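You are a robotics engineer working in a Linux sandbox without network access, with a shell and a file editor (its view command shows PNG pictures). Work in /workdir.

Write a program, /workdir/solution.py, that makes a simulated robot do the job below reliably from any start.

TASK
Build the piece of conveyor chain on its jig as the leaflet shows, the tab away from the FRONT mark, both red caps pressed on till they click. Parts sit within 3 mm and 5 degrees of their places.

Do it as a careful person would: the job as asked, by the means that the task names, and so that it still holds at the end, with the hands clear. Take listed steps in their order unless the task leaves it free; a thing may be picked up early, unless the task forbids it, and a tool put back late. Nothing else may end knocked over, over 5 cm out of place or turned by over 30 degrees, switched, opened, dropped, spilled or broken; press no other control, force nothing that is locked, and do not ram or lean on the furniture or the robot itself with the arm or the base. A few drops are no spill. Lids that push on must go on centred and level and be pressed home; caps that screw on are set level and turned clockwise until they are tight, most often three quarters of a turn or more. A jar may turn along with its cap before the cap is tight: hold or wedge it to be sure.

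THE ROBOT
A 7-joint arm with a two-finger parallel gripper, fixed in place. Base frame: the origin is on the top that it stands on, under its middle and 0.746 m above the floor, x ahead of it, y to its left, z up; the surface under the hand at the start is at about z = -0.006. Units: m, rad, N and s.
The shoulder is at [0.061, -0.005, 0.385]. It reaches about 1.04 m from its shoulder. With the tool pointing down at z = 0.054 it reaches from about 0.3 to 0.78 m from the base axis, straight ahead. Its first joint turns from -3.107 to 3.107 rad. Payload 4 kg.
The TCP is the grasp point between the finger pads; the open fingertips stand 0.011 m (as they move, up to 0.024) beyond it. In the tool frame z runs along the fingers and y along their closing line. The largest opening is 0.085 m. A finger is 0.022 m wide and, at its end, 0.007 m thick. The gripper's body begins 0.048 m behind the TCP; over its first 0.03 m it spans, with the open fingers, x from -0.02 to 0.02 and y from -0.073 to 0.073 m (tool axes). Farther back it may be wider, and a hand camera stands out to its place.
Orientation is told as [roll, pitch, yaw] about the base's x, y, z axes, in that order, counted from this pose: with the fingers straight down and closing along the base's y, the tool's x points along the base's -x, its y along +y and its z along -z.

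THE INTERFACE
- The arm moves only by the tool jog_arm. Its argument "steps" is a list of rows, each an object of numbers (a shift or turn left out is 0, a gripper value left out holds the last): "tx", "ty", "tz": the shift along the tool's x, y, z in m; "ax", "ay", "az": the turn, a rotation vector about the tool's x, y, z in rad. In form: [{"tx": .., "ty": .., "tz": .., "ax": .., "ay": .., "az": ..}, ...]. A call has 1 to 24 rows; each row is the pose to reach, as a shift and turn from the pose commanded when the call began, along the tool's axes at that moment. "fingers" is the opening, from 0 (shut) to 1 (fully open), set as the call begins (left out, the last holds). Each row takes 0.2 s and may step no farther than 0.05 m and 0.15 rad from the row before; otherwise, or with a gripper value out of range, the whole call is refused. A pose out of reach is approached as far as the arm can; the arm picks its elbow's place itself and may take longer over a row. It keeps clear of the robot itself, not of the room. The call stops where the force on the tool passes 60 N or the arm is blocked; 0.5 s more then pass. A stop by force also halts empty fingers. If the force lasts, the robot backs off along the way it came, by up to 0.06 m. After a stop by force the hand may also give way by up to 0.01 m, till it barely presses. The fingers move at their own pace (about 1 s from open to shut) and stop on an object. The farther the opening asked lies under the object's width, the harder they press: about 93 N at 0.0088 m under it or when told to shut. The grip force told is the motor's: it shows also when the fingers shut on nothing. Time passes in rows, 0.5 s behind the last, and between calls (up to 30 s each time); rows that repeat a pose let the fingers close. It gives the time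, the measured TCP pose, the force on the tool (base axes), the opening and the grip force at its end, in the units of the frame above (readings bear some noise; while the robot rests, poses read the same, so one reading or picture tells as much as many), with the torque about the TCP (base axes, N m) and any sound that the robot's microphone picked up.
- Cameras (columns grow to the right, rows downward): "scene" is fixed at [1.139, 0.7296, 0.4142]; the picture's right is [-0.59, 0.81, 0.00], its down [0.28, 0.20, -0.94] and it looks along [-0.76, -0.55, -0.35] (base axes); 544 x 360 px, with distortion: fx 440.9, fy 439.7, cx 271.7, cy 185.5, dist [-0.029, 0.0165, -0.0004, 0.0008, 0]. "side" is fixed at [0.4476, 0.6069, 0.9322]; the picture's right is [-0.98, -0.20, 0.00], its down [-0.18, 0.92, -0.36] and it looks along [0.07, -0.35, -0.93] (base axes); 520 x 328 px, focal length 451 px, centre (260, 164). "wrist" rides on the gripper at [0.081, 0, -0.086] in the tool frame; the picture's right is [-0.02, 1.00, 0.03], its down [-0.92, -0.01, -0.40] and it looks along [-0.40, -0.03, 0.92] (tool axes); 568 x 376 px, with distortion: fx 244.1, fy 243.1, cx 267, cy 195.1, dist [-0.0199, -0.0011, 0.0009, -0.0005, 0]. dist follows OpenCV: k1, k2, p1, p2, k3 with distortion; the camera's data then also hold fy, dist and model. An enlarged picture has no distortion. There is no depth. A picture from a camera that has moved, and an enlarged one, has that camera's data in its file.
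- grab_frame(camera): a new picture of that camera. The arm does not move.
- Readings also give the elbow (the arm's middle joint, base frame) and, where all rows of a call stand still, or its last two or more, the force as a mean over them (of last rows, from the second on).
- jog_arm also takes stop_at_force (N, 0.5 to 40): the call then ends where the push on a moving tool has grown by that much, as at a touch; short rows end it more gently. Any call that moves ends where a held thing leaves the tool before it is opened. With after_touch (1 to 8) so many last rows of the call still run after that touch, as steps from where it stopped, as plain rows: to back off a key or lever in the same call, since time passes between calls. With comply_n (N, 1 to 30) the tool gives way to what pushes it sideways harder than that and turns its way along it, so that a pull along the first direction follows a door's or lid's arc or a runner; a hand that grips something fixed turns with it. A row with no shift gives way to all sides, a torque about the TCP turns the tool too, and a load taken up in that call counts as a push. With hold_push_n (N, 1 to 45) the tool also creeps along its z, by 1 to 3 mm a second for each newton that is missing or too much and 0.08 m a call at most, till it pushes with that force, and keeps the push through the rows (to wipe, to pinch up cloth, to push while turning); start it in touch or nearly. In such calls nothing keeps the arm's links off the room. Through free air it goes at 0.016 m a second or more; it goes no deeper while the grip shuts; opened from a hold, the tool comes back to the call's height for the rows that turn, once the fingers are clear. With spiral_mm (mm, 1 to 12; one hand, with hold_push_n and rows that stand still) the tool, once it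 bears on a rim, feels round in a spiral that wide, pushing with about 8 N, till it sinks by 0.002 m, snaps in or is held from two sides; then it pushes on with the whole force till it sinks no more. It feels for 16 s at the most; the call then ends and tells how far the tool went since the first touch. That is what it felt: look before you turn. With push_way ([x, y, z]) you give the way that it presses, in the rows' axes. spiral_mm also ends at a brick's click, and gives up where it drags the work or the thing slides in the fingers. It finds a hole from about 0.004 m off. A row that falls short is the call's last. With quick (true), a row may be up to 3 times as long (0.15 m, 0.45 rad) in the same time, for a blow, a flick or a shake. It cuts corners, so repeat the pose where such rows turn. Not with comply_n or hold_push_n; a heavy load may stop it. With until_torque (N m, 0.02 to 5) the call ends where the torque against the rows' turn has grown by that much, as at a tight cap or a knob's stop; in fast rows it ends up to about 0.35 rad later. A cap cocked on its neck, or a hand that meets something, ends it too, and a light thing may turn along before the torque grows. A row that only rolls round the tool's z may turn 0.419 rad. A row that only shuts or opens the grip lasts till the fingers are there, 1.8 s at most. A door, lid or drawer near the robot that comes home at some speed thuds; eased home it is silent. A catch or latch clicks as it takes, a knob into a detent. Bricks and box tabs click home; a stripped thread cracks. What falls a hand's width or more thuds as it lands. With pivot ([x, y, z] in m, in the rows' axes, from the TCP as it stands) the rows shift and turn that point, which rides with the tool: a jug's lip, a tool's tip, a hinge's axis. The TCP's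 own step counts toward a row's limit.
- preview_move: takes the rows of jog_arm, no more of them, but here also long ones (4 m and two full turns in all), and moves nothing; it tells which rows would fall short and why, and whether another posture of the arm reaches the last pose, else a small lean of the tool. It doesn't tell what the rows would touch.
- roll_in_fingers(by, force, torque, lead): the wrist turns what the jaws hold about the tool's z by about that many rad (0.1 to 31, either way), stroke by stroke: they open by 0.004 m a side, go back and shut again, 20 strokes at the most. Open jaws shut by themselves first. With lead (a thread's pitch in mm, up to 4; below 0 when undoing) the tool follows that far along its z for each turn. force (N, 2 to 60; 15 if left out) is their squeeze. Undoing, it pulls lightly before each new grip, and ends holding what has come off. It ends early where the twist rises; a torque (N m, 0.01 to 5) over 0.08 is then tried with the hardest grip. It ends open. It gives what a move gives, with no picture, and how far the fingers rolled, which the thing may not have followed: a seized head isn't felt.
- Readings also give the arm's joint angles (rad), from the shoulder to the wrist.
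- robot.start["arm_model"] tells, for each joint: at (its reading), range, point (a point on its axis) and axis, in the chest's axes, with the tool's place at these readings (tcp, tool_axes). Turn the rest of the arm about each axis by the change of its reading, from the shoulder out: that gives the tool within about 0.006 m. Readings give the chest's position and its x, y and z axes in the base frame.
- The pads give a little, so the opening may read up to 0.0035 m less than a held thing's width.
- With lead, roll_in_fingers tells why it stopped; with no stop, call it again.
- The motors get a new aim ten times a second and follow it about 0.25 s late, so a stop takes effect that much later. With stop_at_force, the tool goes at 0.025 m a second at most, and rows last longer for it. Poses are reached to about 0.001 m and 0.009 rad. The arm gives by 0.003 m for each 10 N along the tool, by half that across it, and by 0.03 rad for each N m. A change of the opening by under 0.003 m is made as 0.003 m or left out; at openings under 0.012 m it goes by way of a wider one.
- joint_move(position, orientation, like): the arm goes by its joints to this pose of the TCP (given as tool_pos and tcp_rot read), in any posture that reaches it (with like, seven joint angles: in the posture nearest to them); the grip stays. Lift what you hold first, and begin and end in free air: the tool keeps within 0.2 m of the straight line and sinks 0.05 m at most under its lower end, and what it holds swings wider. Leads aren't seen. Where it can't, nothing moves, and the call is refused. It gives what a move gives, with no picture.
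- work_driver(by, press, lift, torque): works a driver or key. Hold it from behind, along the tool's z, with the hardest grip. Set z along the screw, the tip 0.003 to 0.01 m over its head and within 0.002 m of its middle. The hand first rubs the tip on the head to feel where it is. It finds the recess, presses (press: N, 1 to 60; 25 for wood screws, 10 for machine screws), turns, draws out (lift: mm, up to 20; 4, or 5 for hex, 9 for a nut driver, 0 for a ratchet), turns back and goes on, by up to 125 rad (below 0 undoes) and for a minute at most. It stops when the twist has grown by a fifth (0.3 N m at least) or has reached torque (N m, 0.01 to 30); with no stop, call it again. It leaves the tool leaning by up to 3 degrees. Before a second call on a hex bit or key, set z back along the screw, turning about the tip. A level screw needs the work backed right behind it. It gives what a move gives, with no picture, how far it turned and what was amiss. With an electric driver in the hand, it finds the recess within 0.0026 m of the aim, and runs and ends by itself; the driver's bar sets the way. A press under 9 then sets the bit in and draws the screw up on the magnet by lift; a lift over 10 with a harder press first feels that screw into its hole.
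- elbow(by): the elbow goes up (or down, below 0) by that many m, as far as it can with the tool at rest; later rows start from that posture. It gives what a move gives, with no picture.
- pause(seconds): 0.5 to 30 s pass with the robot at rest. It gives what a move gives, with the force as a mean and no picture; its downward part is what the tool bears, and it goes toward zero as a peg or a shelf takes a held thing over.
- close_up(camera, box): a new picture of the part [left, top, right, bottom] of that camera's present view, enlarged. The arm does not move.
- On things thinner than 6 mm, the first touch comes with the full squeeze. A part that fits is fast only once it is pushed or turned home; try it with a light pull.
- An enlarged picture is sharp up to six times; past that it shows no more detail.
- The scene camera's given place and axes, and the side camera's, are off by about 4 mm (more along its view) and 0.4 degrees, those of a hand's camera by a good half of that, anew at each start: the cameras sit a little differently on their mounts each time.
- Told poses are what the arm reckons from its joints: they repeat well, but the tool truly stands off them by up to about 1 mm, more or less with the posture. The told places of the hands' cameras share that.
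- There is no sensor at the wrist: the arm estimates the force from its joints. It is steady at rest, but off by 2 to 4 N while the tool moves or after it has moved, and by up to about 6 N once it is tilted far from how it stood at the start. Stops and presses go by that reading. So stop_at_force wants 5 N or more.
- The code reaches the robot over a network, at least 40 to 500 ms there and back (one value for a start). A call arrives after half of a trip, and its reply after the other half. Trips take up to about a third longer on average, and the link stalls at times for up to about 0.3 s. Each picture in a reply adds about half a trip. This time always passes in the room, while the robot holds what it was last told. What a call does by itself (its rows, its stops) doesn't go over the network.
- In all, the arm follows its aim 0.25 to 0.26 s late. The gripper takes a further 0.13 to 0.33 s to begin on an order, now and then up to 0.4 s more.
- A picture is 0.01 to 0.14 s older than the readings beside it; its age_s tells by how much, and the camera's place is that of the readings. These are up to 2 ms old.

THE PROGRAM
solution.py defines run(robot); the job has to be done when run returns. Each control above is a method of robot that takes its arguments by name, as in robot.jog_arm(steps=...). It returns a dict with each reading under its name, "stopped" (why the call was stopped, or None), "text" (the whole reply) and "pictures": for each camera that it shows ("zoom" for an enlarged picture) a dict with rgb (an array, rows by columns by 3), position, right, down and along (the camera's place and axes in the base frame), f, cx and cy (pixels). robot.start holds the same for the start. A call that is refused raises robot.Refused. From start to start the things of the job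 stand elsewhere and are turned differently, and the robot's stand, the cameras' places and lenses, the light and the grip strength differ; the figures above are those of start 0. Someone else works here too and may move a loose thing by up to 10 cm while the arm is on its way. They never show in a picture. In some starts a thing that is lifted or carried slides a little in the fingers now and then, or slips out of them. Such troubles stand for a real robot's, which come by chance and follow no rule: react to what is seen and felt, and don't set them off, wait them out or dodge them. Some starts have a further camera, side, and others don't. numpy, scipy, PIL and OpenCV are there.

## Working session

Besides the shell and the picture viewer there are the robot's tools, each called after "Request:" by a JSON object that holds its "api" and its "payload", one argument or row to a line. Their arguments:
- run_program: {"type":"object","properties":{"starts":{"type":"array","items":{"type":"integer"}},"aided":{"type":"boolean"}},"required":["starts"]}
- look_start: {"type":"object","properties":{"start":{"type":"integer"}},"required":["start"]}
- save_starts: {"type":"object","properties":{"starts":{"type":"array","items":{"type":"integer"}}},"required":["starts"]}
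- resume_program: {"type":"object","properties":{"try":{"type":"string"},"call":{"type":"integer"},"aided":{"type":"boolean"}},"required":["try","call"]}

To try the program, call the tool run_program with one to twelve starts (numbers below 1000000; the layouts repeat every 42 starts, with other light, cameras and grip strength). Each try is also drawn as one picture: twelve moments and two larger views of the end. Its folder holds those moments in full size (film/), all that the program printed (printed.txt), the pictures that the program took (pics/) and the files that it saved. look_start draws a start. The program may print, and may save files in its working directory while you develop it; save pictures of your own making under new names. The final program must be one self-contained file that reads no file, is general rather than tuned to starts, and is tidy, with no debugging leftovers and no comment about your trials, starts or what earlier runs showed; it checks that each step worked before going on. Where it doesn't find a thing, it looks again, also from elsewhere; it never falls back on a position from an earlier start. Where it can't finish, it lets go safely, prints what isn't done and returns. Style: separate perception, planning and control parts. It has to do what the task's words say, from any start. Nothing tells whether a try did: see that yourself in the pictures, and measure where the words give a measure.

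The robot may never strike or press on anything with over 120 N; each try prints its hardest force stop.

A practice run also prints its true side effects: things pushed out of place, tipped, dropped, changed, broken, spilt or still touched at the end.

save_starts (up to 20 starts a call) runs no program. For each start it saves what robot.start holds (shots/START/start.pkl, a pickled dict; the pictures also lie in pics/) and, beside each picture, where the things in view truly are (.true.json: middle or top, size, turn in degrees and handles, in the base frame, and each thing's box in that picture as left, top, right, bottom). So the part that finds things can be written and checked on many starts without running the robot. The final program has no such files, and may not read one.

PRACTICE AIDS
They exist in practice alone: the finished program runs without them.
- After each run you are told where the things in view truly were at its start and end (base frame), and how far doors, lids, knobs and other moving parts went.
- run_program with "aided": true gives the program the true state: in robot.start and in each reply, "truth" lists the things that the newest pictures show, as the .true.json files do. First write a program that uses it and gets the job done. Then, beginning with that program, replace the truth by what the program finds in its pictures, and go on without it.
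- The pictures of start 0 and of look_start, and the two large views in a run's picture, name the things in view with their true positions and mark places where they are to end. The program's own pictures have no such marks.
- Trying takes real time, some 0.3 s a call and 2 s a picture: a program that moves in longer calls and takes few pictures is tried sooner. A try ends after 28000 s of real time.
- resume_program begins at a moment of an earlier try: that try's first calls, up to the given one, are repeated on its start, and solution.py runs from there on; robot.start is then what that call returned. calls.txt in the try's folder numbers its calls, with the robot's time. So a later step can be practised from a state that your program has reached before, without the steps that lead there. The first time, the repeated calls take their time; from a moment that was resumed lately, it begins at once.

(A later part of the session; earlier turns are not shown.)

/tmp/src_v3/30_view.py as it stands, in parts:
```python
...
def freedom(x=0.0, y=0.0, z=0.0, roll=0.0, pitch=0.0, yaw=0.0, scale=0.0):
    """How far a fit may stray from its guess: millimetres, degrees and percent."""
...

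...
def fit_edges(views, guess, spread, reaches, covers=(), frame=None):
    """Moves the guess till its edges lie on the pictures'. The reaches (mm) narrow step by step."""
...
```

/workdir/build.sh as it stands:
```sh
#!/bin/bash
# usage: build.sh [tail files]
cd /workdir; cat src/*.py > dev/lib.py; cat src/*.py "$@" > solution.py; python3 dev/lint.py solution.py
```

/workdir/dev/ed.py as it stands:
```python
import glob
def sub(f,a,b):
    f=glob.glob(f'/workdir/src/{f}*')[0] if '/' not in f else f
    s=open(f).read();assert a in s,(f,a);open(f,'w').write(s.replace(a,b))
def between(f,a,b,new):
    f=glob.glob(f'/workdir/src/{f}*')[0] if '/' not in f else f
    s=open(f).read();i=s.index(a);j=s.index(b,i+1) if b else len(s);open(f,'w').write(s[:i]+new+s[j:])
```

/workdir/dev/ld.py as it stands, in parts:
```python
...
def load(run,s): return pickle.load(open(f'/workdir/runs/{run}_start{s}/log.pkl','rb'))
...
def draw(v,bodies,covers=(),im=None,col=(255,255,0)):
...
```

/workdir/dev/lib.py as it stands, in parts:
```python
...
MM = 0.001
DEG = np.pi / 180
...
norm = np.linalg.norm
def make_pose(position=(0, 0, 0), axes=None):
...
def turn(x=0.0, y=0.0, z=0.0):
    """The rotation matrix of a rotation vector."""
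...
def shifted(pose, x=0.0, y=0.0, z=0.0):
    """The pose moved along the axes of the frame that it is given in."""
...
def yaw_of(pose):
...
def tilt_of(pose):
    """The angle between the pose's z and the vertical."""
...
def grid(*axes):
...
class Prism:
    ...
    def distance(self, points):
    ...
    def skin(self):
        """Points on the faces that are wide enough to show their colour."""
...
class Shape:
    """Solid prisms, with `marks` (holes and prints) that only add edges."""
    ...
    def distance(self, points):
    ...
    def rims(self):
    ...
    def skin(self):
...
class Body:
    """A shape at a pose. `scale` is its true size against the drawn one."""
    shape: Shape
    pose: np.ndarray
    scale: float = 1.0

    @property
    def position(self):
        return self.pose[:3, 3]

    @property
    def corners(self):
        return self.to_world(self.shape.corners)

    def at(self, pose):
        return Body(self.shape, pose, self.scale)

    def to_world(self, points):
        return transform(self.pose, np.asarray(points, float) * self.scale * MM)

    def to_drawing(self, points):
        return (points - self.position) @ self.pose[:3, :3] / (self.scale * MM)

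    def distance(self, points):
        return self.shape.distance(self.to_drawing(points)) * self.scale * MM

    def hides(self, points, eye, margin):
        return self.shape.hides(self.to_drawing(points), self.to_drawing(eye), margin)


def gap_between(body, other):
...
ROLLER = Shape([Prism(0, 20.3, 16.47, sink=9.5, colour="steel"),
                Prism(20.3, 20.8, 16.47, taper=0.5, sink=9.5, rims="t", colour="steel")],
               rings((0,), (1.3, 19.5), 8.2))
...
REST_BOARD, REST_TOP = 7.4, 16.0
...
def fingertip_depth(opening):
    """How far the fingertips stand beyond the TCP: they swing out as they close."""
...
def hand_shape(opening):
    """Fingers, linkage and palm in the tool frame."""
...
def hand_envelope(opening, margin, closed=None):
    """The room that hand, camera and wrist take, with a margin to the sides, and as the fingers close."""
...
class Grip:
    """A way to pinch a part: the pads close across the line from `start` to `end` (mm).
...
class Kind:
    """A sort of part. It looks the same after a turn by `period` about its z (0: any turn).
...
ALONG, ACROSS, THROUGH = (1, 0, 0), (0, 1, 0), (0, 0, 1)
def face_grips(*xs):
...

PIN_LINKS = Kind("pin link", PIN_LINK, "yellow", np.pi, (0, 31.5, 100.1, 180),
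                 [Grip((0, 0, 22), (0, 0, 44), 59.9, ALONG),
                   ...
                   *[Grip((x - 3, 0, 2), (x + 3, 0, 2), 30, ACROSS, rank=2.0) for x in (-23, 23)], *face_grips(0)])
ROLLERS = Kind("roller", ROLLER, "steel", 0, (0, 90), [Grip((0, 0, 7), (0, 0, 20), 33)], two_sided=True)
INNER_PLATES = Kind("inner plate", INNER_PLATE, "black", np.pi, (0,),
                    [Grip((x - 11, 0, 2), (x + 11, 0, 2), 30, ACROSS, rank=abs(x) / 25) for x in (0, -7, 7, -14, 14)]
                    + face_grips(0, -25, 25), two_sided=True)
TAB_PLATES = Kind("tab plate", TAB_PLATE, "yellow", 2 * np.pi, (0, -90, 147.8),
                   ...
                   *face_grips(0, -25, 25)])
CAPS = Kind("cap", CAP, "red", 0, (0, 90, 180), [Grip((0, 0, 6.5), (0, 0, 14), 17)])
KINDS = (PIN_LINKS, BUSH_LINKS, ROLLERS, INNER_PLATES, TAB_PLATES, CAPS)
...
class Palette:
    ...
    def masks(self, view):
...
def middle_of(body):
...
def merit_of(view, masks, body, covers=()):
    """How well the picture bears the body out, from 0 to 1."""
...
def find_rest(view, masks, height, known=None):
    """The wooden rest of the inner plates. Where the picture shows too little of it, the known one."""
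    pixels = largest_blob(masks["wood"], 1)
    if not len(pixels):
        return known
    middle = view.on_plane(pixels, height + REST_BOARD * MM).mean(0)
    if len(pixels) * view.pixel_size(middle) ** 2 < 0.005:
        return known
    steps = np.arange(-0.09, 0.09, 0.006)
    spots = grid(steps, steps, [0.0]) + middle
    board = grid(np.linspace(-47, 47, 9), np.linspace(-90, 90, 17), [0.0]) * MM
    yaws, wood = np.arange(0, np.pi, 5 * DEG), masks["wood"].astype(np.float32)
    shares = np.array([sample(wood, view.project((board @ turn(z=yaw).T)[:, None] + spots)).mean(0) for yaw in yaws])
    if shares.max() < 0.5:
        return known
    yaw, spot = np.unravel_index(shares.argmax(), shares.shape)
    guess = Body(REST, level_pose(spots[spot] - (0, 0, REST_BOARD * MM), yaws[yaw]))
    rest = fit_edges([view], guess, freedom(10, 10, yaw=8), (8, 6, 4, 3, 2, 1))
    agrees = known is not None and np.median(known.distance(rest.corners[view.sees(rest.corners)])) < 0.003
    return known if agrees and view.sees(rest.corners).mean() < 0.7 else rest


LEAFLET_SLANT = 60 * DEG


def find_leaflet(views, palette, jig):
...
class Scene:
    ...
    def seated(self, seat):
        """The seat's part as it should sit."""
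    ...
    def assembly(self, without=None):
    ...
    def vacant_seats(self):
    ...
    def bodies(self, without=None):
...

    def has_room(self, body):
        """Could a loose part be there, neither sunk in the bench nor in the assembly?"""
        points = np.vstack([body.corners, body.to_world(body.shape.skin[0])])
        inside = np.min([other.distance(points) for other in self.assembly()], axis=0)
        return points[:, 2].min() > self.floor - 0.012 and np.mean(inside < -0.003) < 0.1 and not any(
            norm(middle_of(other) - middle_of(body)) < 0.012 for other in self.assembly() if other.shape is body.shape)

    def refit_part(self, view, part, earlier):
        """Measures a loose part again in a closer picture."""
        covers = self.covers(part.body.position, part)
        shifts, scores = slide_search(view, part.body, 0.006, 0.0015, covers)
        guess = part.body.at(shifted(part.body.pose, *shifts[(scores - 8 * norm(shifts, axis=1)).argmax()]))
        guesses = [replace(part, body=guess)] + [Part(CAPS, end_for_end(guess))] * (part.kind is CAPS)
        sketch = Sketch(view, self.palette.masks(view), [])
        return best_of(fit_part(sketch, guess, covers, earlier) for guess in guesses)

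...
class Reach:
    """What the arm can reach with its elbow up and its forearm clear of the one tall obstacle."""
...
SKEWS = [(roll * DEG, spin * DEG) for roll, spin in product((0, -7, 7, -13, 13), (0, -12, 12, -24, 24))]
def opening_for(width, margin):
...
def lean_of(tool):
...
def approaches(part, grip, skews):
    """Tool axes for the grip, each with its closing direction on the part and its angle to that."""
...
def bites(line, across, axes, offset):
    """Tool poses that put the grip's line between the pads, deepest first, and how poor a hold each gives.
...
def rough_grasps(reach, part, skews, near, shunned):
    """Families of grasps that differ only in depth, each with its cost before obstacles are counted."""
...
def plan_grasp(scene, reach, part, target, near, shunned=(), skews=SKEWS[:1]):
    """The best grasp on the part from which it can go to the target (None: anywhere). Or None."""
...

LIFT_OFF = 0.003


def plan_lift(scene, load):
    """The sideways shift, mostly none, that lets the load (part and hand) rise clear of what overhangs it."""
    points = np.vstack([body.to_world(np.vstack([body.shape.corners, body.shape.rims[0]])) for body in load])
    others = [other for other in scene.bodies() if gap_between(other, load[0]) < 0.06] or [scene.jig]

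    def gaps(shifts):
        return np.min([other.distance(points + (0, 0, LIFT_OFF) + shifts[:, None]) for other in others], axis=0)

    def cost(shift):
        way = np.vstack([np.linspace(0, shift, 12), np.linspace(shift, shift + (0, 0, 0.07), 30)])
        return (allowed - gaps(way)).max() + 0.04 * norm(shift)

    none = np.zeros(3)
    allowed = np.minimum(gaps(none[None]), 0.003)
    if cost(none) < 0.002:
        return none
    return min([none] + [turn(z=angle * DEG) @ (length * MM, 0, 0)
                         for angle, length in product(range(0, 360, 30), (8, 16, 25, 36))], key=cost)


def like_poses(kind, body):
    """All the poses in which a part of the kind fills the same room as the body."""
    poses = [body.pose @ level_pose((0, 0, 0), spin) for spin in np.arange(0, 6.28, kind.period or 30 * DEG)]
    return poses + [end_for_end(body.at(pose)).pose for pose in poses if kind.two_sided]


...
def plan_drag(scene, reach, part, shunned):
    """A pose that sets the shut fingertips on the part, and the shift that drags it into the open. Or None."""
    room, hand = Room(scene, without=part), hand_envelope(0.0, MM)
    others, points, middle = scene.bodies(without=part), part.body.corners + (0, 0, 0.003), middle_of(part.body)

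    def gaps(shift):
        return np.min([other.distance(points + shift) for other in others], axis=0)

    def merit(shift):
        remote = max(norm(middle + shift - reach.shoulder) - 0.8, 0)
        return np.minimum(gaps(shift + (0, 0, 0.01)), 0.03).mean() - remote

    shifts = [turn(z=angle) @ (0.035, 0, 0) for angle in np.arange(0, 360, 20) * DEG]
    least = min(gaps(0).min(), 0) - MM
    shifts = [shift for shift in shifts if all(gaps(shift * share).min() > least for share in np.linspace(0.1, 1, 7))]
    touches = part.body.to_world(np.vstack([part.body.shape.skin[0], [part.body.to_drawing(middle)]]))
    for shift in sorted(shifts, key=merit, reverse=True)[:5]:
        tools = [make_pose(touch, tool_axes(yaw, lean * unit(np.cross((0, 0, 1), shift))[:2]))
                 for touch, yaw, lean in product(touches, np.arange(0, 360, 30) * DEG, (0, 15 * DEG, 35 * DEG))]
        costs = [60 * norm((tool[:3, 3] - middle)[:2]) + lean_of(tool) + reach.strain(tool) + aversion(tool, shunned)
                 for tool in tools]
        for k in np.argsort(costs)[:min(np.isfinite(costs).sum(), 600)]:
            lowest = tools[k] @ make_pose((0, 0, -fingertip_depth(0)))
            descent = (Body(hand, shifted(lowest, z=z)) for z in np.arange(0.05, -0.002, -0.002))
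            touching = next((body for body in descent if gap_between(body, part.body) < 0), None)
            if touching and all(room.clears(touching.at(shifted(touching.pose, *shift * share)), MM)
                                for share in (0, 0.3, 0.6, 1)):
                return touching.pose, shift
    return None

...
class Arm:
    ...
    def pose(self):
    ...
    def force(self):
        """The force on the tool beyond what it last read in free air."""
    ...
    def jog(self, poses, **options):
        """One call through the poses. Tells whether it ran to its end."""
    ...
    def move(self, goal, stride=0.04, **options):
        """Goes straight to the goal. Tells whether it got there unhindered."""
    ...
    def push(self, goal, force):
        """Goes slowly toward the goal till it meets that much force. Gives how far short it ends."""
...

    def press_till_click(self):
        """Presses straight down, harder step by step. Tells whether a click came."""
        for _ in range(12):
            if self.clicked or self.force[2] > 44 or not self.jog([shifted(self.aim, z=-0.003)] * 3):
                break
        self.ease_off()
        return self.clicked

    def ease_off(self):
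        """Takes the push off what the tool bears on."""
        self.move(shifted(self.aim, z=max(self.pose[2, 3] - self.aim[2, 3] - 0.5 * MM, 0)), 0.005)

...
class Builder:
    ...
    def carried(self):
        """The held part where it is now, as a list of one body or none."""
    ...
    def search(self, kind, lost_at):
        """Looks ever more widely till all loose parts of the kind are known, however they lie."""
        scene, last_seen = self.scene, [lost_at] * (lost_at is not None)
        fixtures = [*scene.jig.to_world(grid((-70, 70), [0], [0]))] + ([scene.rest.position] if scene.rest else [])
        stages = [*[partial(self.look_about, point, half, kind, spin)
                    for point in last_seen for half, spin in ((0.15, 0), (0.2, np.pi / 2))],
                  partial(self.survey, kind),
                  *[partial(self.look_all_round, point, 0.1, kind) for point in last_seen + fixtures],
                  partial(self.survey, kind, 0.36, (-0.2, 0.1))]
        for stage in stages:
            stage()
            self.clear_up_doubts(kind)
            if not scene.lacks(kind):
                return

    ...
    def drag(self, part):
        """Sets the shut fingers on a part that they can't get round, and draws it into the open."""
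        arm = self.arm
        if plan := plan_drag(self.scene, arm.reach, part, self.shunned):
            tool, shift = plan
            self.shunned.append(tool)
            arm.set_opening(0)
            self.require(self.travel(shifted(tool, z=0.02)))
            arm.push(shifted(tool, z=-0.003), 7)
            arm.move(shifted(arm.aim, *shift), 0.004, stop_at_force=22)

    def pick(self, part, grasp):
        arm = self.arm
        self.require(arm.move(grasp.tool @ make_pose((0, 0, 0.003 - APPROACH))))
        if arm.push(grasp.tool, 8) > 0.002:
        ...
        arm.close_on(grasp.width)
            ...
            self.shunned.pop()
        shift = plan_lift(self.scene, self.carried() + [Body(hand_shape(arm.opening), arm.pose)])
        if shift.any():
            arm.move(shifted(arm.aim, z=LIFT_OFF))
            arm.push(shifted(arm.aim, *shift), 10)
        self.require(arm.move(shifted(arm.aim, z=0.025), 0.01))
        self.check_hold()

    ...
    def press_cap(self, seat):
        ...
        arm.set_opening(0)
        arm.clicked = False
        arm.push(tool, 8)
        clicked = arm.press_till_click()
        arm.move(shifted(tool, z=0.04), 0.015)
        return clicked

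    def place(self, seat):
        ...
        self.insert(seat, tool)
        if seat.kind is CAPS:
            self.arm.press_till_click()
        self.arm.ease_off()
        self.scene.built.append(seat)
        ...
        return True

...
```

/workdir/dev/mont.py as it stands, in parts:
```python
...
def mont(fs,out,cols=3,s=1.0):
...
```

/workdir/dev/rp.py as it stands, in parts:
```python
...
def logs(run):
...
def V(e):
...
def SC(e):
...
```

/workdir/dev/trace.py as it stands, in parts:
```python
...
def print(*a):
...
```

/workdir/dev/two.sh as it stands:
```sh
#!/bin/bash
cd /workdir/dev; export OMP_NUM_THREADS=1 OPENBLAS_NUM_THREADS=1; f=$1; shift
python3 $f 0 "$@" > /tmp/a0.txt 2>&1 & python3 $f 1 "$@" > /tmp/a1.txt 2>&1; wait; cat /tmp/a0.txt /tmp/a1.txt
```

View /workdir/pics/a.png

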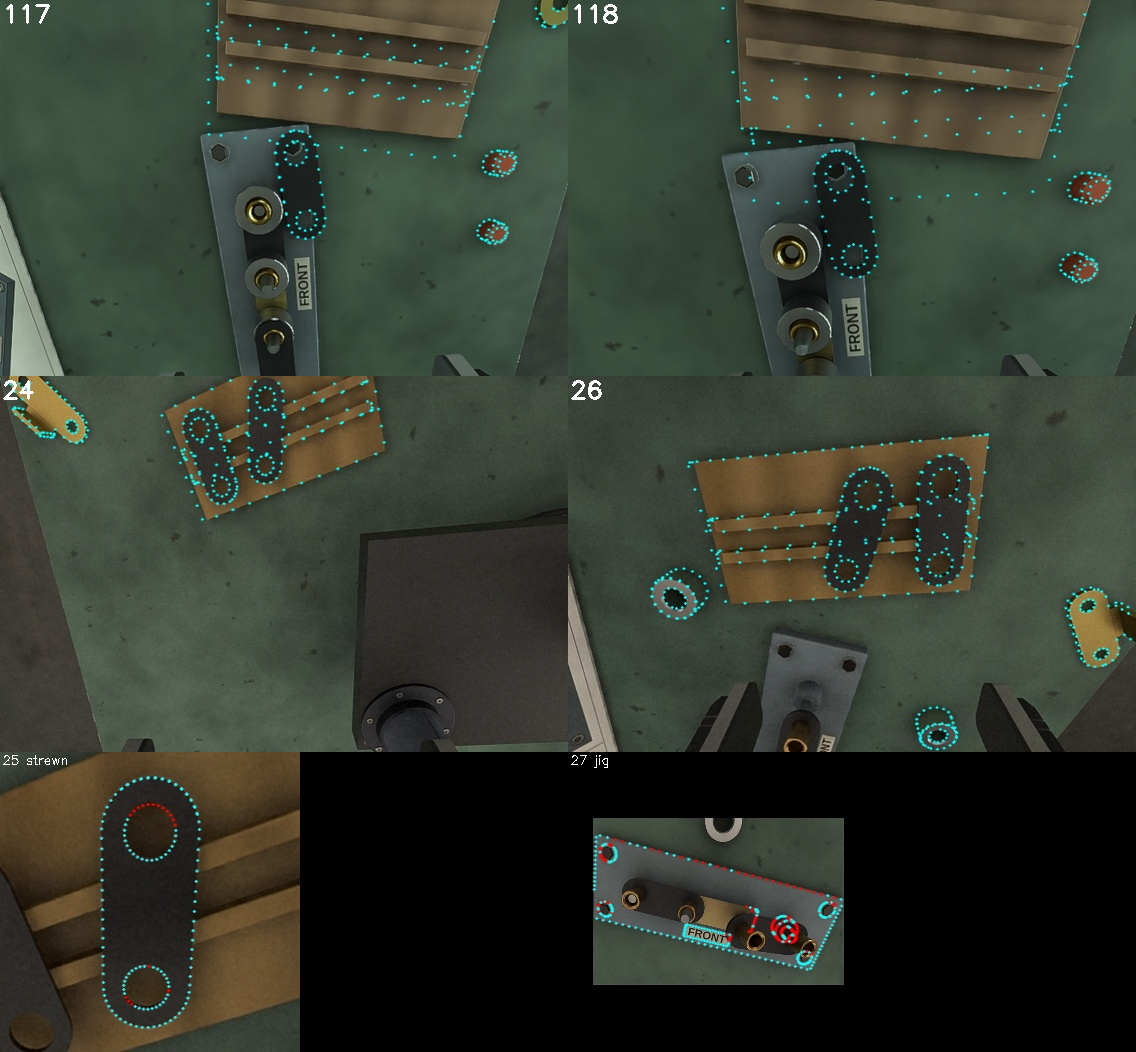

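```bash
cd /workdir; grep -n "def edge_support" -A22 src/30_view.py; grep -n "def sample" -A8 src/30_view.py; cd dev; cat > /tmp/e.py <<'EOF'
from ed import *
# cap press
between('70','    def press_till_click(self):','    def ease_off(self):','''    def press_till_click(self):
        """Presses straight down, harder step by step, giving way to the sides. Tells whether a click came."""
        start, self.clicked = self.aim, False
        for _ in range(16):
            sideways = self.force[:2] / self.STIFFNESS * (self.force[2] > 12)
            if not self.jog([shifted(self.aim, *sideways, -0.0025)] * 3) or self.clicked or self.force[2] > 48:
                break
        self.move(start, 0.008)
        return self.clicked

''')
sub('80','''        arm.clicked = False
        arm.push(tool, 8)
        clicked = arm.press_till_click()
''','''        arm.clicked = False
        arm.push(tool, 8)
        clicked = arm.clicked or arm.press_till_click()
''')
sub('70','start, self.clicked = self.aim, False','start = self.aim')
sub('80','''        if seat.kind is CAPS:
            self.arm.press_till_click()
        self.arm.ease_off()''','''        self.arm.ease_off()''')
# rest
between('40','''    rest = fit_edges([view], guess, freedom(10, 10, yaw=8), (8, 6, 4, 3, 2, 1))''','LEAFLET_SLANT =','''    rest = fit_edges([view], guess, freedom(10, 10, yaw=8), (8, 6, 4, 3, 2, 1))
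    if known is None:
        return rest
    tries = [(known, 0.1), (fit_edges([view], known, freedom(3, 3, yaw=2), (4, 2, 1)), 0.05), (rest, 0.0)]
    return max(tries, key=lambda entry: merit_of(view, masks, entry[0]) + entry[1])[0]


''')
between('45','    def has_room(self, body):','    def refit_part','''    def has_room(self, body):
        """Could a loose part be there, sunk neither in the bench, nor in the rest, nor in the assembly?"""
        points = np.vstack([body.corners, body.to_world(body.shape.skin[0])])
        heights = points[:, 2] - self.floor
        if self.rest is not None:
            heights -= REST_BOARD * MM * (self.rest.distance(points * (1, 1, 0) + (0, 0, self.floor + 0.003)) < 0)
        inside = np.min([other.distance(points) for other in self.assembly()], axis=0)
        return heights.min() > -0.011 and np.mean(inside < -0.003) < 0.1 and not any(
            norm(middle_of(other) - middle_of(body)) < 0.012 for other in self.assembly() if other.shape is body.shape)

''')
# search order
between('80','''        scene, last_seen = self.scene''','''        for stage in stages:''','''        scene, last_seen = self.scene, [lost_at] * (lost_at is not None)
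        fixtures = [*scene.jig.to_world(grid((-70, 70), [0], [0]))] + ([scene.rest.position] if scene.rest else [])
        beneath = [point for point in last_seen if min(norm((point - other)[:2]) for other in fixtures) < 0.12]
        stages = [*[partial(self.look_about, point, 0.15, kind) for point in last_seen],
                  *[partial(self.look_all_round, point, 0.1, kind) for point in beneath],
                  *[partial(self.look_about, point, 0.2, kind, np.pi / 2) for point in last_seen],
                  partial(self.survey, kind),
                  *[partial(self.look_all_round, point, 0.1, kind) for point in last_seen + fixtures],
                  partial(self.survey, kind, 0.36, (-0.2, 0.1))]
''')
# drag
sub('80','''            arm.move(shifted(arm.aim, *shift), 0.004, stop_at_force=22)''','''            arm.move(shifted(arm.aim, z=-0.003))
            arm.move(shifted(arm.aim, *shift), 0.004, stop_at_force=22)''')
# grips
sub('25','''ROLLERS = Kind("roller", ROLLER, "steel", 0, (0, 90), [Grip((0, 0, 7), (0, 0, 20), 33)], two_sided=True)''',
'''ROLLERS = Kind("roller", ROLLER, "steel", 0, (0, 90), [Grip((0, 0, 7), (0, 0, 20), 33), end_grip(20.8)], two_sided=True)''')
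sub('25','''[Grip((0, 0, 6.5), (0, 0, 14), 17)])''','''[Grip((0, 0, 6.5), (0, 0, 14), 17), end_grip(16.85)])''')
sub('25','''PIN_LINKS = Kind(''','''def end_grip(length):
    return Grip((-3, 0, length / 2), (3, 0, length / 2), length, THROUGH, rank=2.0)


PIN_LINKS = Kind(''')
sub('25','''                    + face_grips(0, -25, 25), two_sided=True)''','''                    + [Grip((x - 3, 0, 2), (x + 3, 0, 2), 30, ACROSS, rank=1.5) for x in (-23, 23)]
                    + face_grips(0, -25, 25), two_sided=True)''')
# lift
between('60','LIFT_OFF = 0.003','def like_poses','''def plan_lift(scene, load):
    """The shifts, mostly none, that take the load (part and hand) out from under what overhangs it."""
    points = np.vstack([body.to_world(np.vstack([body.shape.corners, body.shape.rims[0]])) for body in load])
    others = [other for other in scene.bodies() if gap_between(other, load[0]) < 0.06] or [scene.jig]
    up = np.array([0, 0, MM])

    def gaps(shifts):
        return np.min([other.distance(points + shifts[:, None]) for other in others], axis=0)

    def cost(steps):
        stations = np.vstack([3 * up, np.cumsum([*steps, 70 * up], axis=0)])
        way = [np.linspace(a, b, 2 + int(norm(b - a) / 0.0025)) for a, b in zip(stations, stations[1:])]
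        return (allowed - gaps(np.vstack(way))).max() + 0.04 * sum(map(norm, steps))

    allowed = np.minimum(gaps(3 * up[None]), 0.003)
    if cost([]) < 0.002:
        return []
    return min([[]] + [[rise * up, turn(z=angle * DEG) @ (length * MM, 0, 0)]
                       for rise, angle, length in product((3, 9), range(0, 360, 30), (8, 16, 25, 36))], key=cost)


''')
sub('80','''        shift = plan_lift(self.scene, self.carried() + [Body(hand_shape(arm.opening), arm.pose)])
        if shift.any():
            arm.move(shifted(arm.aim, z=LIFT_OFF))
            arm.push(shifted(arm.aim, *shift), 10)
''','''        for shift in plan_lift(self.scene, self.carried() + [Body(hand_shape(arm.opening), arm.pose)]):
            arm.push(shifted(arm.aim, *shift), 10)
''')
EOF
PYTHONPATH=. python3 /tmp/e.py; cd ..; ./build.sh dev/trace.py; cat dev/ld.py; head -20 dev/c20.py
```

```text
179:def edge_support(view, body, covers=(), fewest=25):
180-    """The share of the expected edge points, or of the fewest that will do, that the picture shows."""
181-    edges = expected_edges(view, body, covers)
182-    return len(shown_edges(view, body, edges)) / max(len(edges[0]), fewest)
183-
184-
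185-def unclaimed(view, bodies):
186-    """An image that is 1 where an edge would belong to none of the bodies, and 0 elsewhere."""
187-    image = np.ones(view.size[::-1], np.float32)
188-    for body in bodies:
189-        points, tangents = expected_edges(view, body, [other for other in bodies if other is not body])
190-        strokes = view.project(body.to_world(np.stack([points - 3.5 * tangents, points + 3.5 * tangents], axis=1)))
191-        width = int(min(2.5 + 1.2 * MM / view.pixel_size(body.position), 12))
192-        cv2.polylines(image, list(np.round(strokes).astype(np.int32)), False, 0, width)
193-        for label in (mark for mark in body.shape.marks if mark.colour and len(points)):
194-            cv2.fillConvexPoly(image, np.round(view.project(body.to_world(label.rim(True)[0]))).astype(np.int32), 0)
195-    return image
196-
197-
198-def two_way_count(normals, weights):
199-    """The sum of the edges' weights (rows) if they run every way alike, and less the more they run one way."""
200-    xx, xy, yy = (normals[:, [0, 0, 1]] * normals[:, [0, 1, 1]]).T @ weights
201-    return 2 * np.sqrt(np.maximum(xx * yy - xy ** 2, 0))
91:def sample(image, pixels):
92-    return cv2.remap(image, pixels.astype(np.float32), None, cv2.INTER_LINEAR)
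93-
94-
95-@dataclass
96-class Sighting:
97-    """Edge points of a drawing, and where one picture shows them."""
98-    view: View
99-    points: np.ndarray
from lib import *
import pickle,glob,time
from mont import mont
from truth import truth
def load(run,s): return pickle.load(open(f'/workdir/runs/{run}_start{s}/log.pkl','rb'))
def view(L,n,mount=None):
    e=L[n];return View(e['pic'],e['tool']@(L['told'] if mount is None else mount),Body(hand_shape(e['opening']),e['tool']))
def draw(v,bodies,covers=(),im=None,col=(255,255,0)):
    im=v.rgb[:,:,::-1].copy() if im is None else im
    for b in bodies:
        for u in v.project(b.to_world(expected_edges(v,b,covers)[0])): cv2.circle(im,tuple(int(a) for a in np.round(u*8)),6,col,-1,cv2.LINE_AA,3)
    return im
SH={'pin link':PIN_LINK,'bush link':BUSH_LINK,'chain roller':ROLLER,'inner link plate':INNER_PLATE,'tab plate':TAB_PLATE,'pin cap':CAP,'link plate rest':REST}
def true_body(t,scale):
    sh=SH[t['name']];scale=1 if sh is REST else scale;c=(sh.corners.min(0)+sh.corners.max(0))/2
    return Body(sh,level_pose(t['centre'],t['yaw']*DEG)@make_pose(-c*scale*MM),scale)
def crop(v,b,covers=(),size=330):
    e=expected_edges(v,b,covers);m=match_edges(v,b,e,.4*MM);ok=np.abs(m.errors(b))<max(1,.25*MM/v.pixel_size(b.position))
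    u=v.project(b.corners);c=(u.min(0)+u.max(0))/2;h=np.ptp(u,axis=0).max()*.6;k=size/2/h
    im=cv2.warpAffine(v.rgb[:,:,::-1],np.array([[k,0,size/2-k*c[0]],[0,k,size/2-k*c[1]]]),(size,size),flags=cv2.INTER_CUBIC)
    for P,col in ((e[0],(0,0,255)),(m.points[ok],(255,255,0))):
        for p in v.project(b.to_world(P)): cv2.circle(im,tuple(int(a) for a in np.round(((p-c)*k+size/2)*8)),8,col,-1,cv2.LINE_AA,3)
    return im
# regrasp planning for fallen parts
from rp import *
R=Reach(pickle.load(open('/workdir/shots/0/start.pkl','rb')));rng=np.random.default_rng(0)
SS=[SC(logs(r)[5]) for r in('019_start46','019_start13','019_start8','019_start42')]
for kind,roll in [(k,r) for k in KINDS for r in k.lies[1:]][int(sys.argv[1])::2]:
    out=[];t=time.time()
    for S in SS*2:
        R.obstacle=S.leaflet
        while 1:
            p=S.jig.to_world((rng.uniform(-220,220),rng.uniform(-130,110),0));m=resting(kind.shape,S.jig.scale,roll);b=m.at(level_pose(p,rng.uniform(0,6.3))@m.pose)
            if min(gap_between(b,o) for o in S.bodies())>.01: break
        part=Part(kind,b,1);S.loose.append(part);near=make_pose(p+(0,0,.2),tool_axes(1.));seat=[s for s in SEATS if s.kind is kind][0];S.built=SEATS[:SEATS.index(seat)]
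        g=plan_grasp(S,R,part,S.seated(seat),near);direct=g is not None
        g=g or plan_grasp(S,R,part,None,near,(),SKEWS);S.loose.remove(part)
        if g is None: out.append('NONE')
        elif direct: out.append('d%d'%(lean_of(g.tool)/DEG))
        else:
            T=plan_laying_down(S,R,kind,b.at(g.held),g.width,g.tool);out.append('%d>%s'%(lean_of(g.tool)/DEG,'X' if T is None else 't%d'%(tilt_of(T@g.held)/DEG)))
        S.built=[]
    print(kind.name,roll,*out,'%ds'%(time.time()-t),flush=True)
```

```bash
cd /workdir/dev; cat > c23.py <<'EOF'
from rp import *
for d in (sorted(glob.glob('/workdir/runs/023_*'))+sorted(glob.glob('/workdir/runs/024_*')))[int(sys.argv[1])::2]:
    L=[e for e in logs(d.split('/')[-1])];U=[i for i,e in enumerate(L[:-1]) if e['what']=='update'][:45];k=None;P=[];O=[]
    for i in U:
        e=L[i];S=SC(e);v=V(e);k=find_rest(v,S.palette.masks(v),S.floor,k)
        P.append(k.position if k else np.full(3,np.nan));O.append(L[i+1]['rest'][:3,3] if L[i+1]['rest'] is not None else np.full(3,np.nan))
    m=np.nanmedian(O,axis=0);f=lambda P:[(i,int(x/MM)) for i,x in enumerate(norm(np.array(P)-m,axis=1)) if x>.004]
    print(d[-11:],len(U),'old',f(O)[:7],'new',f(P)[:7],flush=True)
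EOF
./two.sh c23.py
```

```text
023_start46 18 old [(2, 7), (14, 5)] new [(2, 7)]
023_start50 16 old [(2, 7), (11, 5), (13, 55), (14, 55), (15, 55)] new [(2, 7), (3, 4), (4, 4), (5, 4), (6, 4), (7, 4), (8, 4)]
023_start54 27 old [(2, 4), (16, 31), (17, 9), (19, 39), (20, 39), (21, 39), (22, 33)] new [(2, 4)]
023_start57 20 old [(15, 4)] new []
023_start59 25 old [(2, 4)] new [(2, 4), (12, 4), (13, 4), (14, 5), (15, 5), (16, 5), (17, 5)]
024_start17 45 old [(2, 4), (9, 4), (33, 76), (34, 76), (35, 76), (36, 76), (37, 9)] new [(2, 4), (3, 4), (4, 4), (5, 4), (6, 4), (7, 4), (8, 4)]
024_start42 45 old [(7, 6), (8, 6), (9, 6), (10, 6)] new []
024_start45 42 old [(14, 6), (19, 17), (22, 6), (27, 10), (38, 5), (39, 22), (40, 5)] new []
024_start47 35 old [(24, 5), (25, 6), (26, 6), (27, 5), (28, 5), (29, 5), (30, 5)] new [(27, 5), (28, 5), (29, 5), (30, 5), (31, 5), (32, 5), (33, 5)]
024_start55 36 old [(22, 4), (23, 39), (24, 39), (25, 39), (26, 39), (27, 39), (28, 39)] new [(31, 4), (32, 4), (33, 4), (34, 4), (35, 4)]
023_start48 21 old [(2, 13), (3, 22), (4, 22), (16, 12), (17, 21), (18, 48), (19, 48)] new [(2, 13), (3, 13), (4, 13), (5, 14), (6, 14), (7, 14), (8, 14)]
023_start52 26 old [] new []
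023_start55 45 old [(12, 30), (13, 4)] new []
023_start58 20 old [(13, 5), (14, 4), (15, 4), (16, 4), (17, 4), (18, 4), (19, 4)] new []
023_start61 24 old [(2, 18), (3, 18), (4, 18), (5, 18), (6, 18), (7, 17), (8, 17)] new [(2, 18), (3, 18), (4, 18), (5, 18), (6, 18), (7, 17), (8, 17)]
024_start19 45 old [(2, 11), (3, 11), (4, 11), (5, 11), (6, 11), (7, 11), (8, 11)] new [(2, 11), (3, 11), (4, 11), (5, 11), (6, 11), (7, 11), (8, 11)]
024_start43 45 old [(2, 7), (33, 4), (34, 4), (35, 4), (36, 4), (37, 4), (38, 4)] new [(2, 7)]
024_start46 27 old [(2, 7), (13, 25), (14, 25), (16, 5), (18, 28), (25, 6), (26, 6)] new [(2, 7), (22, 4), (23, 4), (24, 4), (25, 4), (26, 4)]
024_start48 45 old [(2, 8), (26, 11), (27, 11), (28, 9), (29, 8), (30, 19), (31, 15)] new [(2, 8), (3, 8), (4, 8), (5, 8), (6, 8), (7, 8), (8, 8)]
/024_start8 34 old [(2, 9), (25, 6), (26, 5), (27, 6), (28, 7), (29, 16), (30, 16)] new [(2, 9), (25, 6), (26, 6), (27, 6), (28, 7), (29, 7), (30, 7)]
```

```bash
cd /workdir/dev; cat > /tmp/e.py <<'EOF'
from ed import *
sub('40','masks["wood"].astype(np.float32)\n','masks["wood"].astype(np.float32) - 0.4\n')
sub('40','if shares.max() < 0.5:','if shares.max() < 0.15:')
EOF
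PYTHONPATH=. python3 /tmp/e.py; ../build.sh dev/trace.py; sed -i "s/'old',f(O)\[:7\],'new',f(P)\[:7\]/[x for j,x in enumerate(f(P)) if j==0 or j==len(f(P))-1 or abs(x[1]-f(P)[j-1][1])>3]/" c23.py; ./two.sh c23.py
```

```text
023_start46 18 [(2, 7), (12, 4)]
023_start50 16 [(2, 6), (15, 6)]
023_start54 27 [(2, 4)]
023_start57 20 []
023_start59 25 [(2, 4), (17, 4)]
024_start17 45 [(2, 4), (33, 4)]
024_start42 45 []
024_start45 42 []
024_start47 35 [(27, 5), (34, 5)]
024_start55 36 [(31, 4), (35, 4)]
023_start48 21 [(2, 13), (20, 12)]
023_start52 26 []
023_start55 45 []
023_start58 20 []
023_start61 24 [(2, 18), (9, 10), (12, 18), (15, 26), (21, 18), (23, 18)]
024_start19 45 [(2, 11), (29, 13), (44, 13)]
024_start43 45 [(2, 7)]
024_start46 27 [(2, 7), (26, 4)]
024_start48 45 [(2, 8), (44, 8)]
/024_start8 34 [(2, 6), (33, 7)]
```

```bash
cd /workdir/dev; cat > c24.py <<'EOF'
from rp import *
R=Reach(pickle.load(open('/workdir/shots/0/start.pkl','rb')))
for run,n,kind in (('024_start19',119,INNER_PLATES),('024_start42',48,ROLLERS)):
    L=logs(run);e=[e for e in L if e['n']==n][0];S=SC(e);R.obstacle=S.leaflet
    if kind is INNER_PLATES: S.rest=SC([x for x in L if x['n']==115][0]).rest
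    part=max((p for p in S.loose if p.kind is kind),key=lambda p:tilt_of(p.body.pose));seat=S.vacant_seats()[0]
    print(run,S.jig.to_drawing(middle_of(part.body)).round(),'leaflet gap',gap_between(part.body,S.leaflet))
    for tgt,sk in ((S.seated(seat),SKEWS[:1]),(None,SKEWS)):
        t=time.time();g=plan_grasp(S,R,part,tgt,e['tool'],(),sk)
        print(g and (lean_of(g.tool)/DEG,g.width,g.opening,(g.held[:3,3]/MM).round(),g.square),time.time()-t)
    if g:
        S.loose.remove(part);t=time.time();print([(s@S.jig.pose[:3,:3]/MM).round() for s in plan_lift(S,[part.body,Body(hand_shape(g.width),g.tool)])],time.time()-t)
EOF
python3 c24.py
```

```text
024_start19 [ 81. -32.  14.] leaflet gap 0.21531697212307324
None 1.7890126705169678
None 5.0908262729644775
024_start42 [ 55. 170.  14.] leaflet gap -0.006752220287968831
None 1.195572853088379
(np.float64(0.8939114650066764), np.float64(0.021357982707576564), 0.034, array([-5., 11., 21.]), np.True_) 0.8076865673065186
[] 0.011082887649536133
```

```bash
cd /workdir/dev; cat > c25.py <<'EOF'
from rp import *
R=Reach(pickle.load(open('/workdir/shots/0/start.pkl','rb')))
L=logs('024_start19');k=None;ims=[]
for e in [e for e in L if e['what']=='update'][:34]:
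    S=SC(e);v=V(e);M=S.palette.masks(v);k2=find_rest(v,M,S.floor,k)
    if k2 is not k: print(e['n'],k2.position.round(3),round(yaw_of(k2.pose)/DEG),round(merit_of(v,M,k2),2));ims.append(draw(v,[k2]));ims.append(np.dstack([M['wood']]*3).astype(np.uint8)*255)
    k=k2
mont(ims[:6],'/workdir/pics/a.png',2,.8)
e=[e for e in L if e['n']==119][0];S=SC(e);S.rest=None;part=[p for p in S.loose if p.kind is INNER_PLATES][0]
print(S.jig.to_drawing(part.body.position),tilt_of(part.body.pose),(yaw_of(part.body.pose)-yaw_of(S.jig.pose))/DEG)
print(plan_grasp(S,R,part,None,e['tool'],(),SKEWS), len(list(rough_grasps(R,part,SKEWS,e['tool'],()))))
g=plan_grasp(S,R,part,None,e['tool']);print(g)
EOF
python3 c25.py
```

```text
2 [ 0.313  0.574 -0.008] 74 0.45
3 [ 0.312  0.572 -0.008] 73 0.46
28 [ 0.313  0.573 -0.008] 73 0.39
32 [ 0.313  0.574 -0.008] 74 0.46
53 [ 0.32   0.572 -0.008] 74 0.44
56 [ 0.32   0.574 -0.008] 75 0.51
81 [ 0.318  0.573 -0.008] 75 0.27
84 [ 0.319  0.573 -0.008] 74 0.37
85 [ 0.313  0.575 -0.008] 73 0.35
114 [ 0.313  0.572 -0.008] 74 0.42
117 [ 0.317  0.575 -0.008] 74 0.48
119 [ 0.317  0.575 -0.008] 74 0.54
[ 81.05290611 -31.50934838  11.78532857] 0.0 6.124253195935551
None 54972
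None
```

View /workdir/pics/a.png

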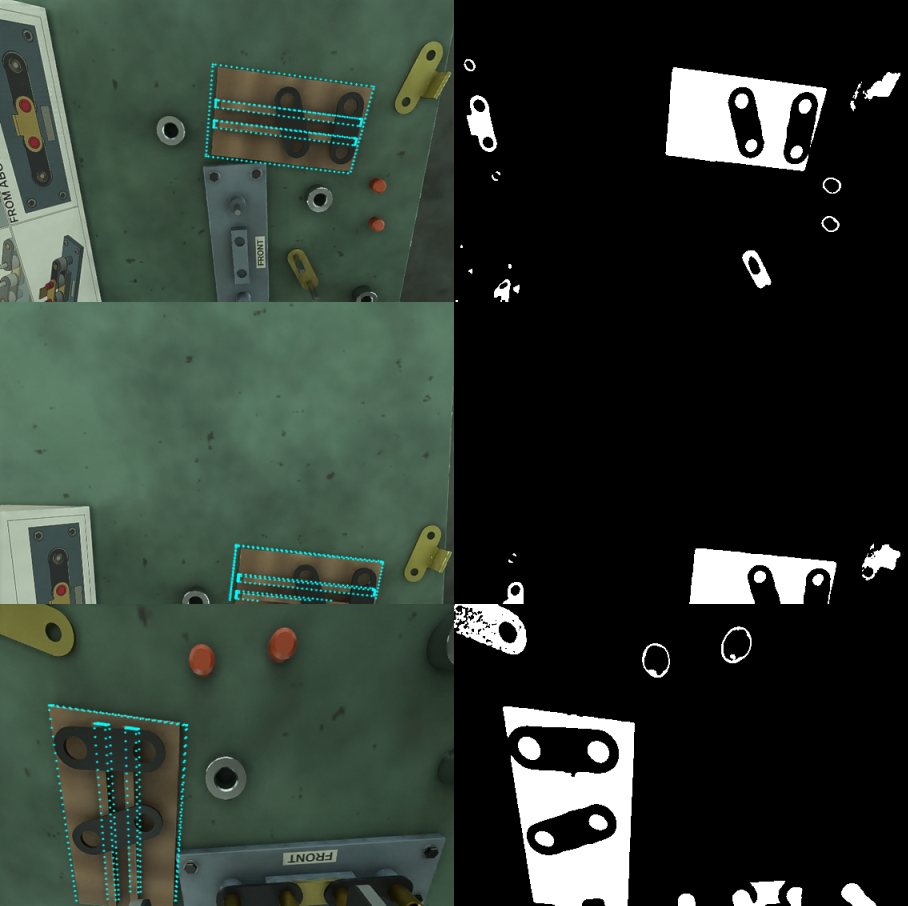

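```bash
cd /workdir/dev; cat > /tmp/e.py <<'EOF'
from ed import *
sub('25','''[Grip((x - 3, 0, 2), (x + 3, 0, 2), 30, ACROSS, rank=1.5) for x in (-23, 23)]''','''[Grip((x - 2, 0, 3), (x + 2, 0, 3), 30, ACROSS, rank=1.5) for x in (-23, 23)]''')
between('60','''    def gaps(shift):
        return np.min([other.distance(points + shift) for other in others], axis=0)''','''    touches = part''','''    def gaps(shift, bodies):
        return np.min([body.distance(points + shift) for body in bodies], axis=0)

    def blocked(shift, bodies):
        least = min(gaps(0, bodies).min(), 0) - MM
        return any(gaps(shift * share, bodies).min() < least for share in np.linspace(0.1, 1, 7))

    def merit(shift):
        remote = max(norm(middle + shift - reach.shoulder) - 0.8, 0)
        return np.minimum(gaps(shift + (0, 0, 0.01), others), 0.03).mean() - remote - blocked(shift, [scene.jig])

    shifts = [turn(z=angle) @ (0.035, 0, 0) for angle in np.arange(0, 360, 20) * DEG]
    shifts = [shift for shift in shifts if not blocked(shift, [body for body in others if body is not scene.jig])]
''')
EOF
PYTHONPATH=. python3 /tmp/e.py; ../build.sh dev/trace.py; sed -i 's/^    if g:/    d=plan_drag(S,R,part,[]);print("drag",d and (S.jig.to_drawing(d[0][:3,3]).round(),lean_of(d[0]),(d[1]@S.jig.pose[:3,:3]\/MM).round()))\n    if g:/' c24.py; python3 c24.py
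```

```text
024_start19 [ 81. -32.  14.] leaflet gap 0.21531697212307324
None 1.818598985671997
None 5.089661121368408
drag (array([ 75., -44.,  40.]), np.float64(0.0), array([35., -3.,  0.]))
024_start42 [ 55. 170.  14.] leaflet gap -0.006752220287968831
None 1.2110192775726318
(np.float64(0.8939114650066764), np.float64(0.021357982707576564), 0.034, array([-5., 11., 21.]), np.True_) 0.7614357471466064
drag (array([ 55., 170.,  54.]), np.float64(0.0), array([  7., -34.,   0.]))
[] 0.010058403015136719
```

```bash
cd /workdir/dev; cat > /tmp/e.py <<'EOF'
from ed import *
sub('10','''    def at(self, pose):''','''    @property
    def edge_points(self):
        """The corners, and points round the holes."""
        return np.vstack([self.corners, self.to_world(self.shape.rims[0])])

    def at(self, pose):''')
sub('60','body.to_world(np.vstack([body.shape.corners, body.shape.rims[0]])) for body in load','body.edge_points for body in load')
sub('60','part.body.corners + (0, 0, 0.003), middle_of','part.body.edge_points + (0, 0, 0.003), middle_of')
EOF
PYTHONPATH=. python3 /tmp/e.py; ../build.sh dev/trace.py; python3 c24.py | head -4; cat > /tmp/q.py <<'EOF'
from rp import *
L=logs('024_start19');e=[e for e in L if e['n']==119][0];S=SC(e);S.rest=None;part=[p for p in S.loose if p.kind is INNER_PLATES][0]
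grip=[g for g in INNER_PLATES.grips if g.rank==1.5 and g.start[0]>0][0];line=part.body.to_world(np.linspace(grip.start,grip.end,23))
for axes,closing,_ in list(approaches(part,grip,SKEWS[:1]))[:9]:
  for off in (-.005,.005):
    B=bites(line,closing*.03,axes,off)
    if not B: continue
    tool=B[-1][0]@make_pose((0,0,-fingertip_depth(.03)));H=hand_envelope(opening_for(.03,.0008),.0008,.032)
    bad=[(i,j,round(g/MM,1)) for i,s in enumerate(H.solids) for j,o in enumerate(S.bodies()) if (g:=gap_between(Body(Shape([s]),tool),o))<.0002]
    print(round((axes[:,2]@S.jig.pose[:3,0])/DEG),S.jig.to_drawing(B[-1][0][:3,3]).round(1),[(a,b,float(c)) for a,b,c in bad][:6])
EOF
PYTHONPATH=. python3 /tmp/q.py
```

```text
024_start19 [ 81. -32.  14.] leaflet gap 0.21531697212307324
None 1.7655296325683594
None 4.957616567611694
drag (array([ 80., -38.,  42.]), np.float64(0.26179938779914913), array([ -9., -34.,   0.]))Traceback (most recent call last):
  File "/tmp/q.py", line 1, in <module>
    from rp import *
  File "/workdir/dev/rp.py", line 1, in <module>
    from ld import *
  File "/workdir/dev/ld.py", line 1, in <module>
    from lib import *
  File "/workdir/dev/lib.py", line 12, in <module>
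    import cv2
ModuleNotFoundError: No module named 'cv2'
```

```bash
cd /workdir/dev; cp /tmp/q.py q.py; python3 q.py
```

```text
0 [ 98.9 -29.6  13.8] [(1, 0, -0.4), (1, 3, -3.5), (1, 7, -3.8), (2, 3, -2.0), (2, 7, -3.4), (3, 3, -6.3)]
0 [108.9 -28.5  13.8] [(3, 7, -1.9), (17, 7, -2.5)]
-5 [ 98.8 -29.6  14. ] [(1, 0, -0.4), (1, 3, -2.3), (1, 7, -3.5), (2, 3, -0.9), (2, 7, -1.8), (3, 3, -3.5)]
-5 [108.8 -28.5  13.2] [(3, 7, -1.1), (17, 7, -1.2)]
5 [ 99.  -29.6  13.2] [(1, 0, -1.2), (1, 3, -3.9), (1, 7, -3.8), (2, 3, -3.7), (2, 7, -3.8), (3, 0, -1.7)]
5 [109.  -28.5  14. ] [(1, 7, 0.1), (3, 3, -1.1), (3, 7, -3.2), (17, 3, -0.3), (17, 7, -3.7)]
-10 [ 98.8 -29.6  14.3] [(1, 0, -0.3), (1, 3, -1.7), (1, 7, -2.0), (2, 7, -0.5), (3, 3, -0.3), (3, 7, 0.0)]
-10 [108.6 -28.6  12.6] [(1, 0, -0.4), (15, 0, -0.9)]
10 [ 99.2 -29.6  12.6] [(1, 0, -1.6), (1, 3, -3.9), (1, 7, -5.3), (2, 0, -0.9), (2, 3, -3.7), (2, 7, -4.5)]
10 [109.1 -28.5  14.3] [(1, 7, -2.8), (2, 7, -0.1), (3, 0, -0.2), (3, 3, -5.0), (3, 7, -4.9), (15, 7, -0.5)]
-15 [ 98.7 -29.6  14.6] [(1, 0, -0.1), (1, 3, -1.2), (1, 7, -1.6), (15, 7, 0.2)]
-15 [108.4 -28.6  12. ] [(1, 0, -2.0), (15, 0, -2.4)]
15 [ 99.5 -29.5  12. ] [(1, 0, -2.8), (1, 3, -3.9), (1, 7, -6.8), (2, 0, -2.3), (2, 3, -4.4), (2, 7, -5.3)]
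15 [109.1 -28.5  14.6] [(1, 3, 0.0), (1, 7, -5.0), (2, 7, -3.2), (3, 0, -3.1), (3, 3, -9.0), (3, 7, -6.1)]
-19 [ 98.6 -29.6  14.9] [(1, 0, -0.1), (1, 3, -0.2), (1, 7, -0.3), (15, 0, -0.4)]
-19 [108.  -28.6  11.5] [(1, 0, -3.6), (15, 0, -3.8)]
19 [ 99.8 -29.5  11.5] [(1, 0, -3.7), (1, 3, -3.9), (1, 7, -8.8), (2, 0, -3.7), (2, 3, -7.1), (2, 7, -7.4)]
19 [109.2 -28.5  14.9] [(1, 0, -0.1), (1, 3, -1.7), (1, 7, -6.6), (2, 7, -5.3), (3, 0, -5.7), (3, 3, -11.0)]
```

```bash
cd /workdir/dev; rm q.py; cat > e.py <<'EOF'
from ed import *
sub('25','''[Grip((x - 2, 0, 3), (x + 2, 0, 3), 30, ACROSS, rank=1.5) for x in (-23, 23)]''','''[Grip((x - 3, 0, 2), (x + 3, 0, 2), 30, ACROSS, rank=1.5) for x in (-23, 23)]''')
EOF
python3 e.py; cd ..; ./build.sh dev/trace.py dev/drop.py
```

```text
(no output)
```

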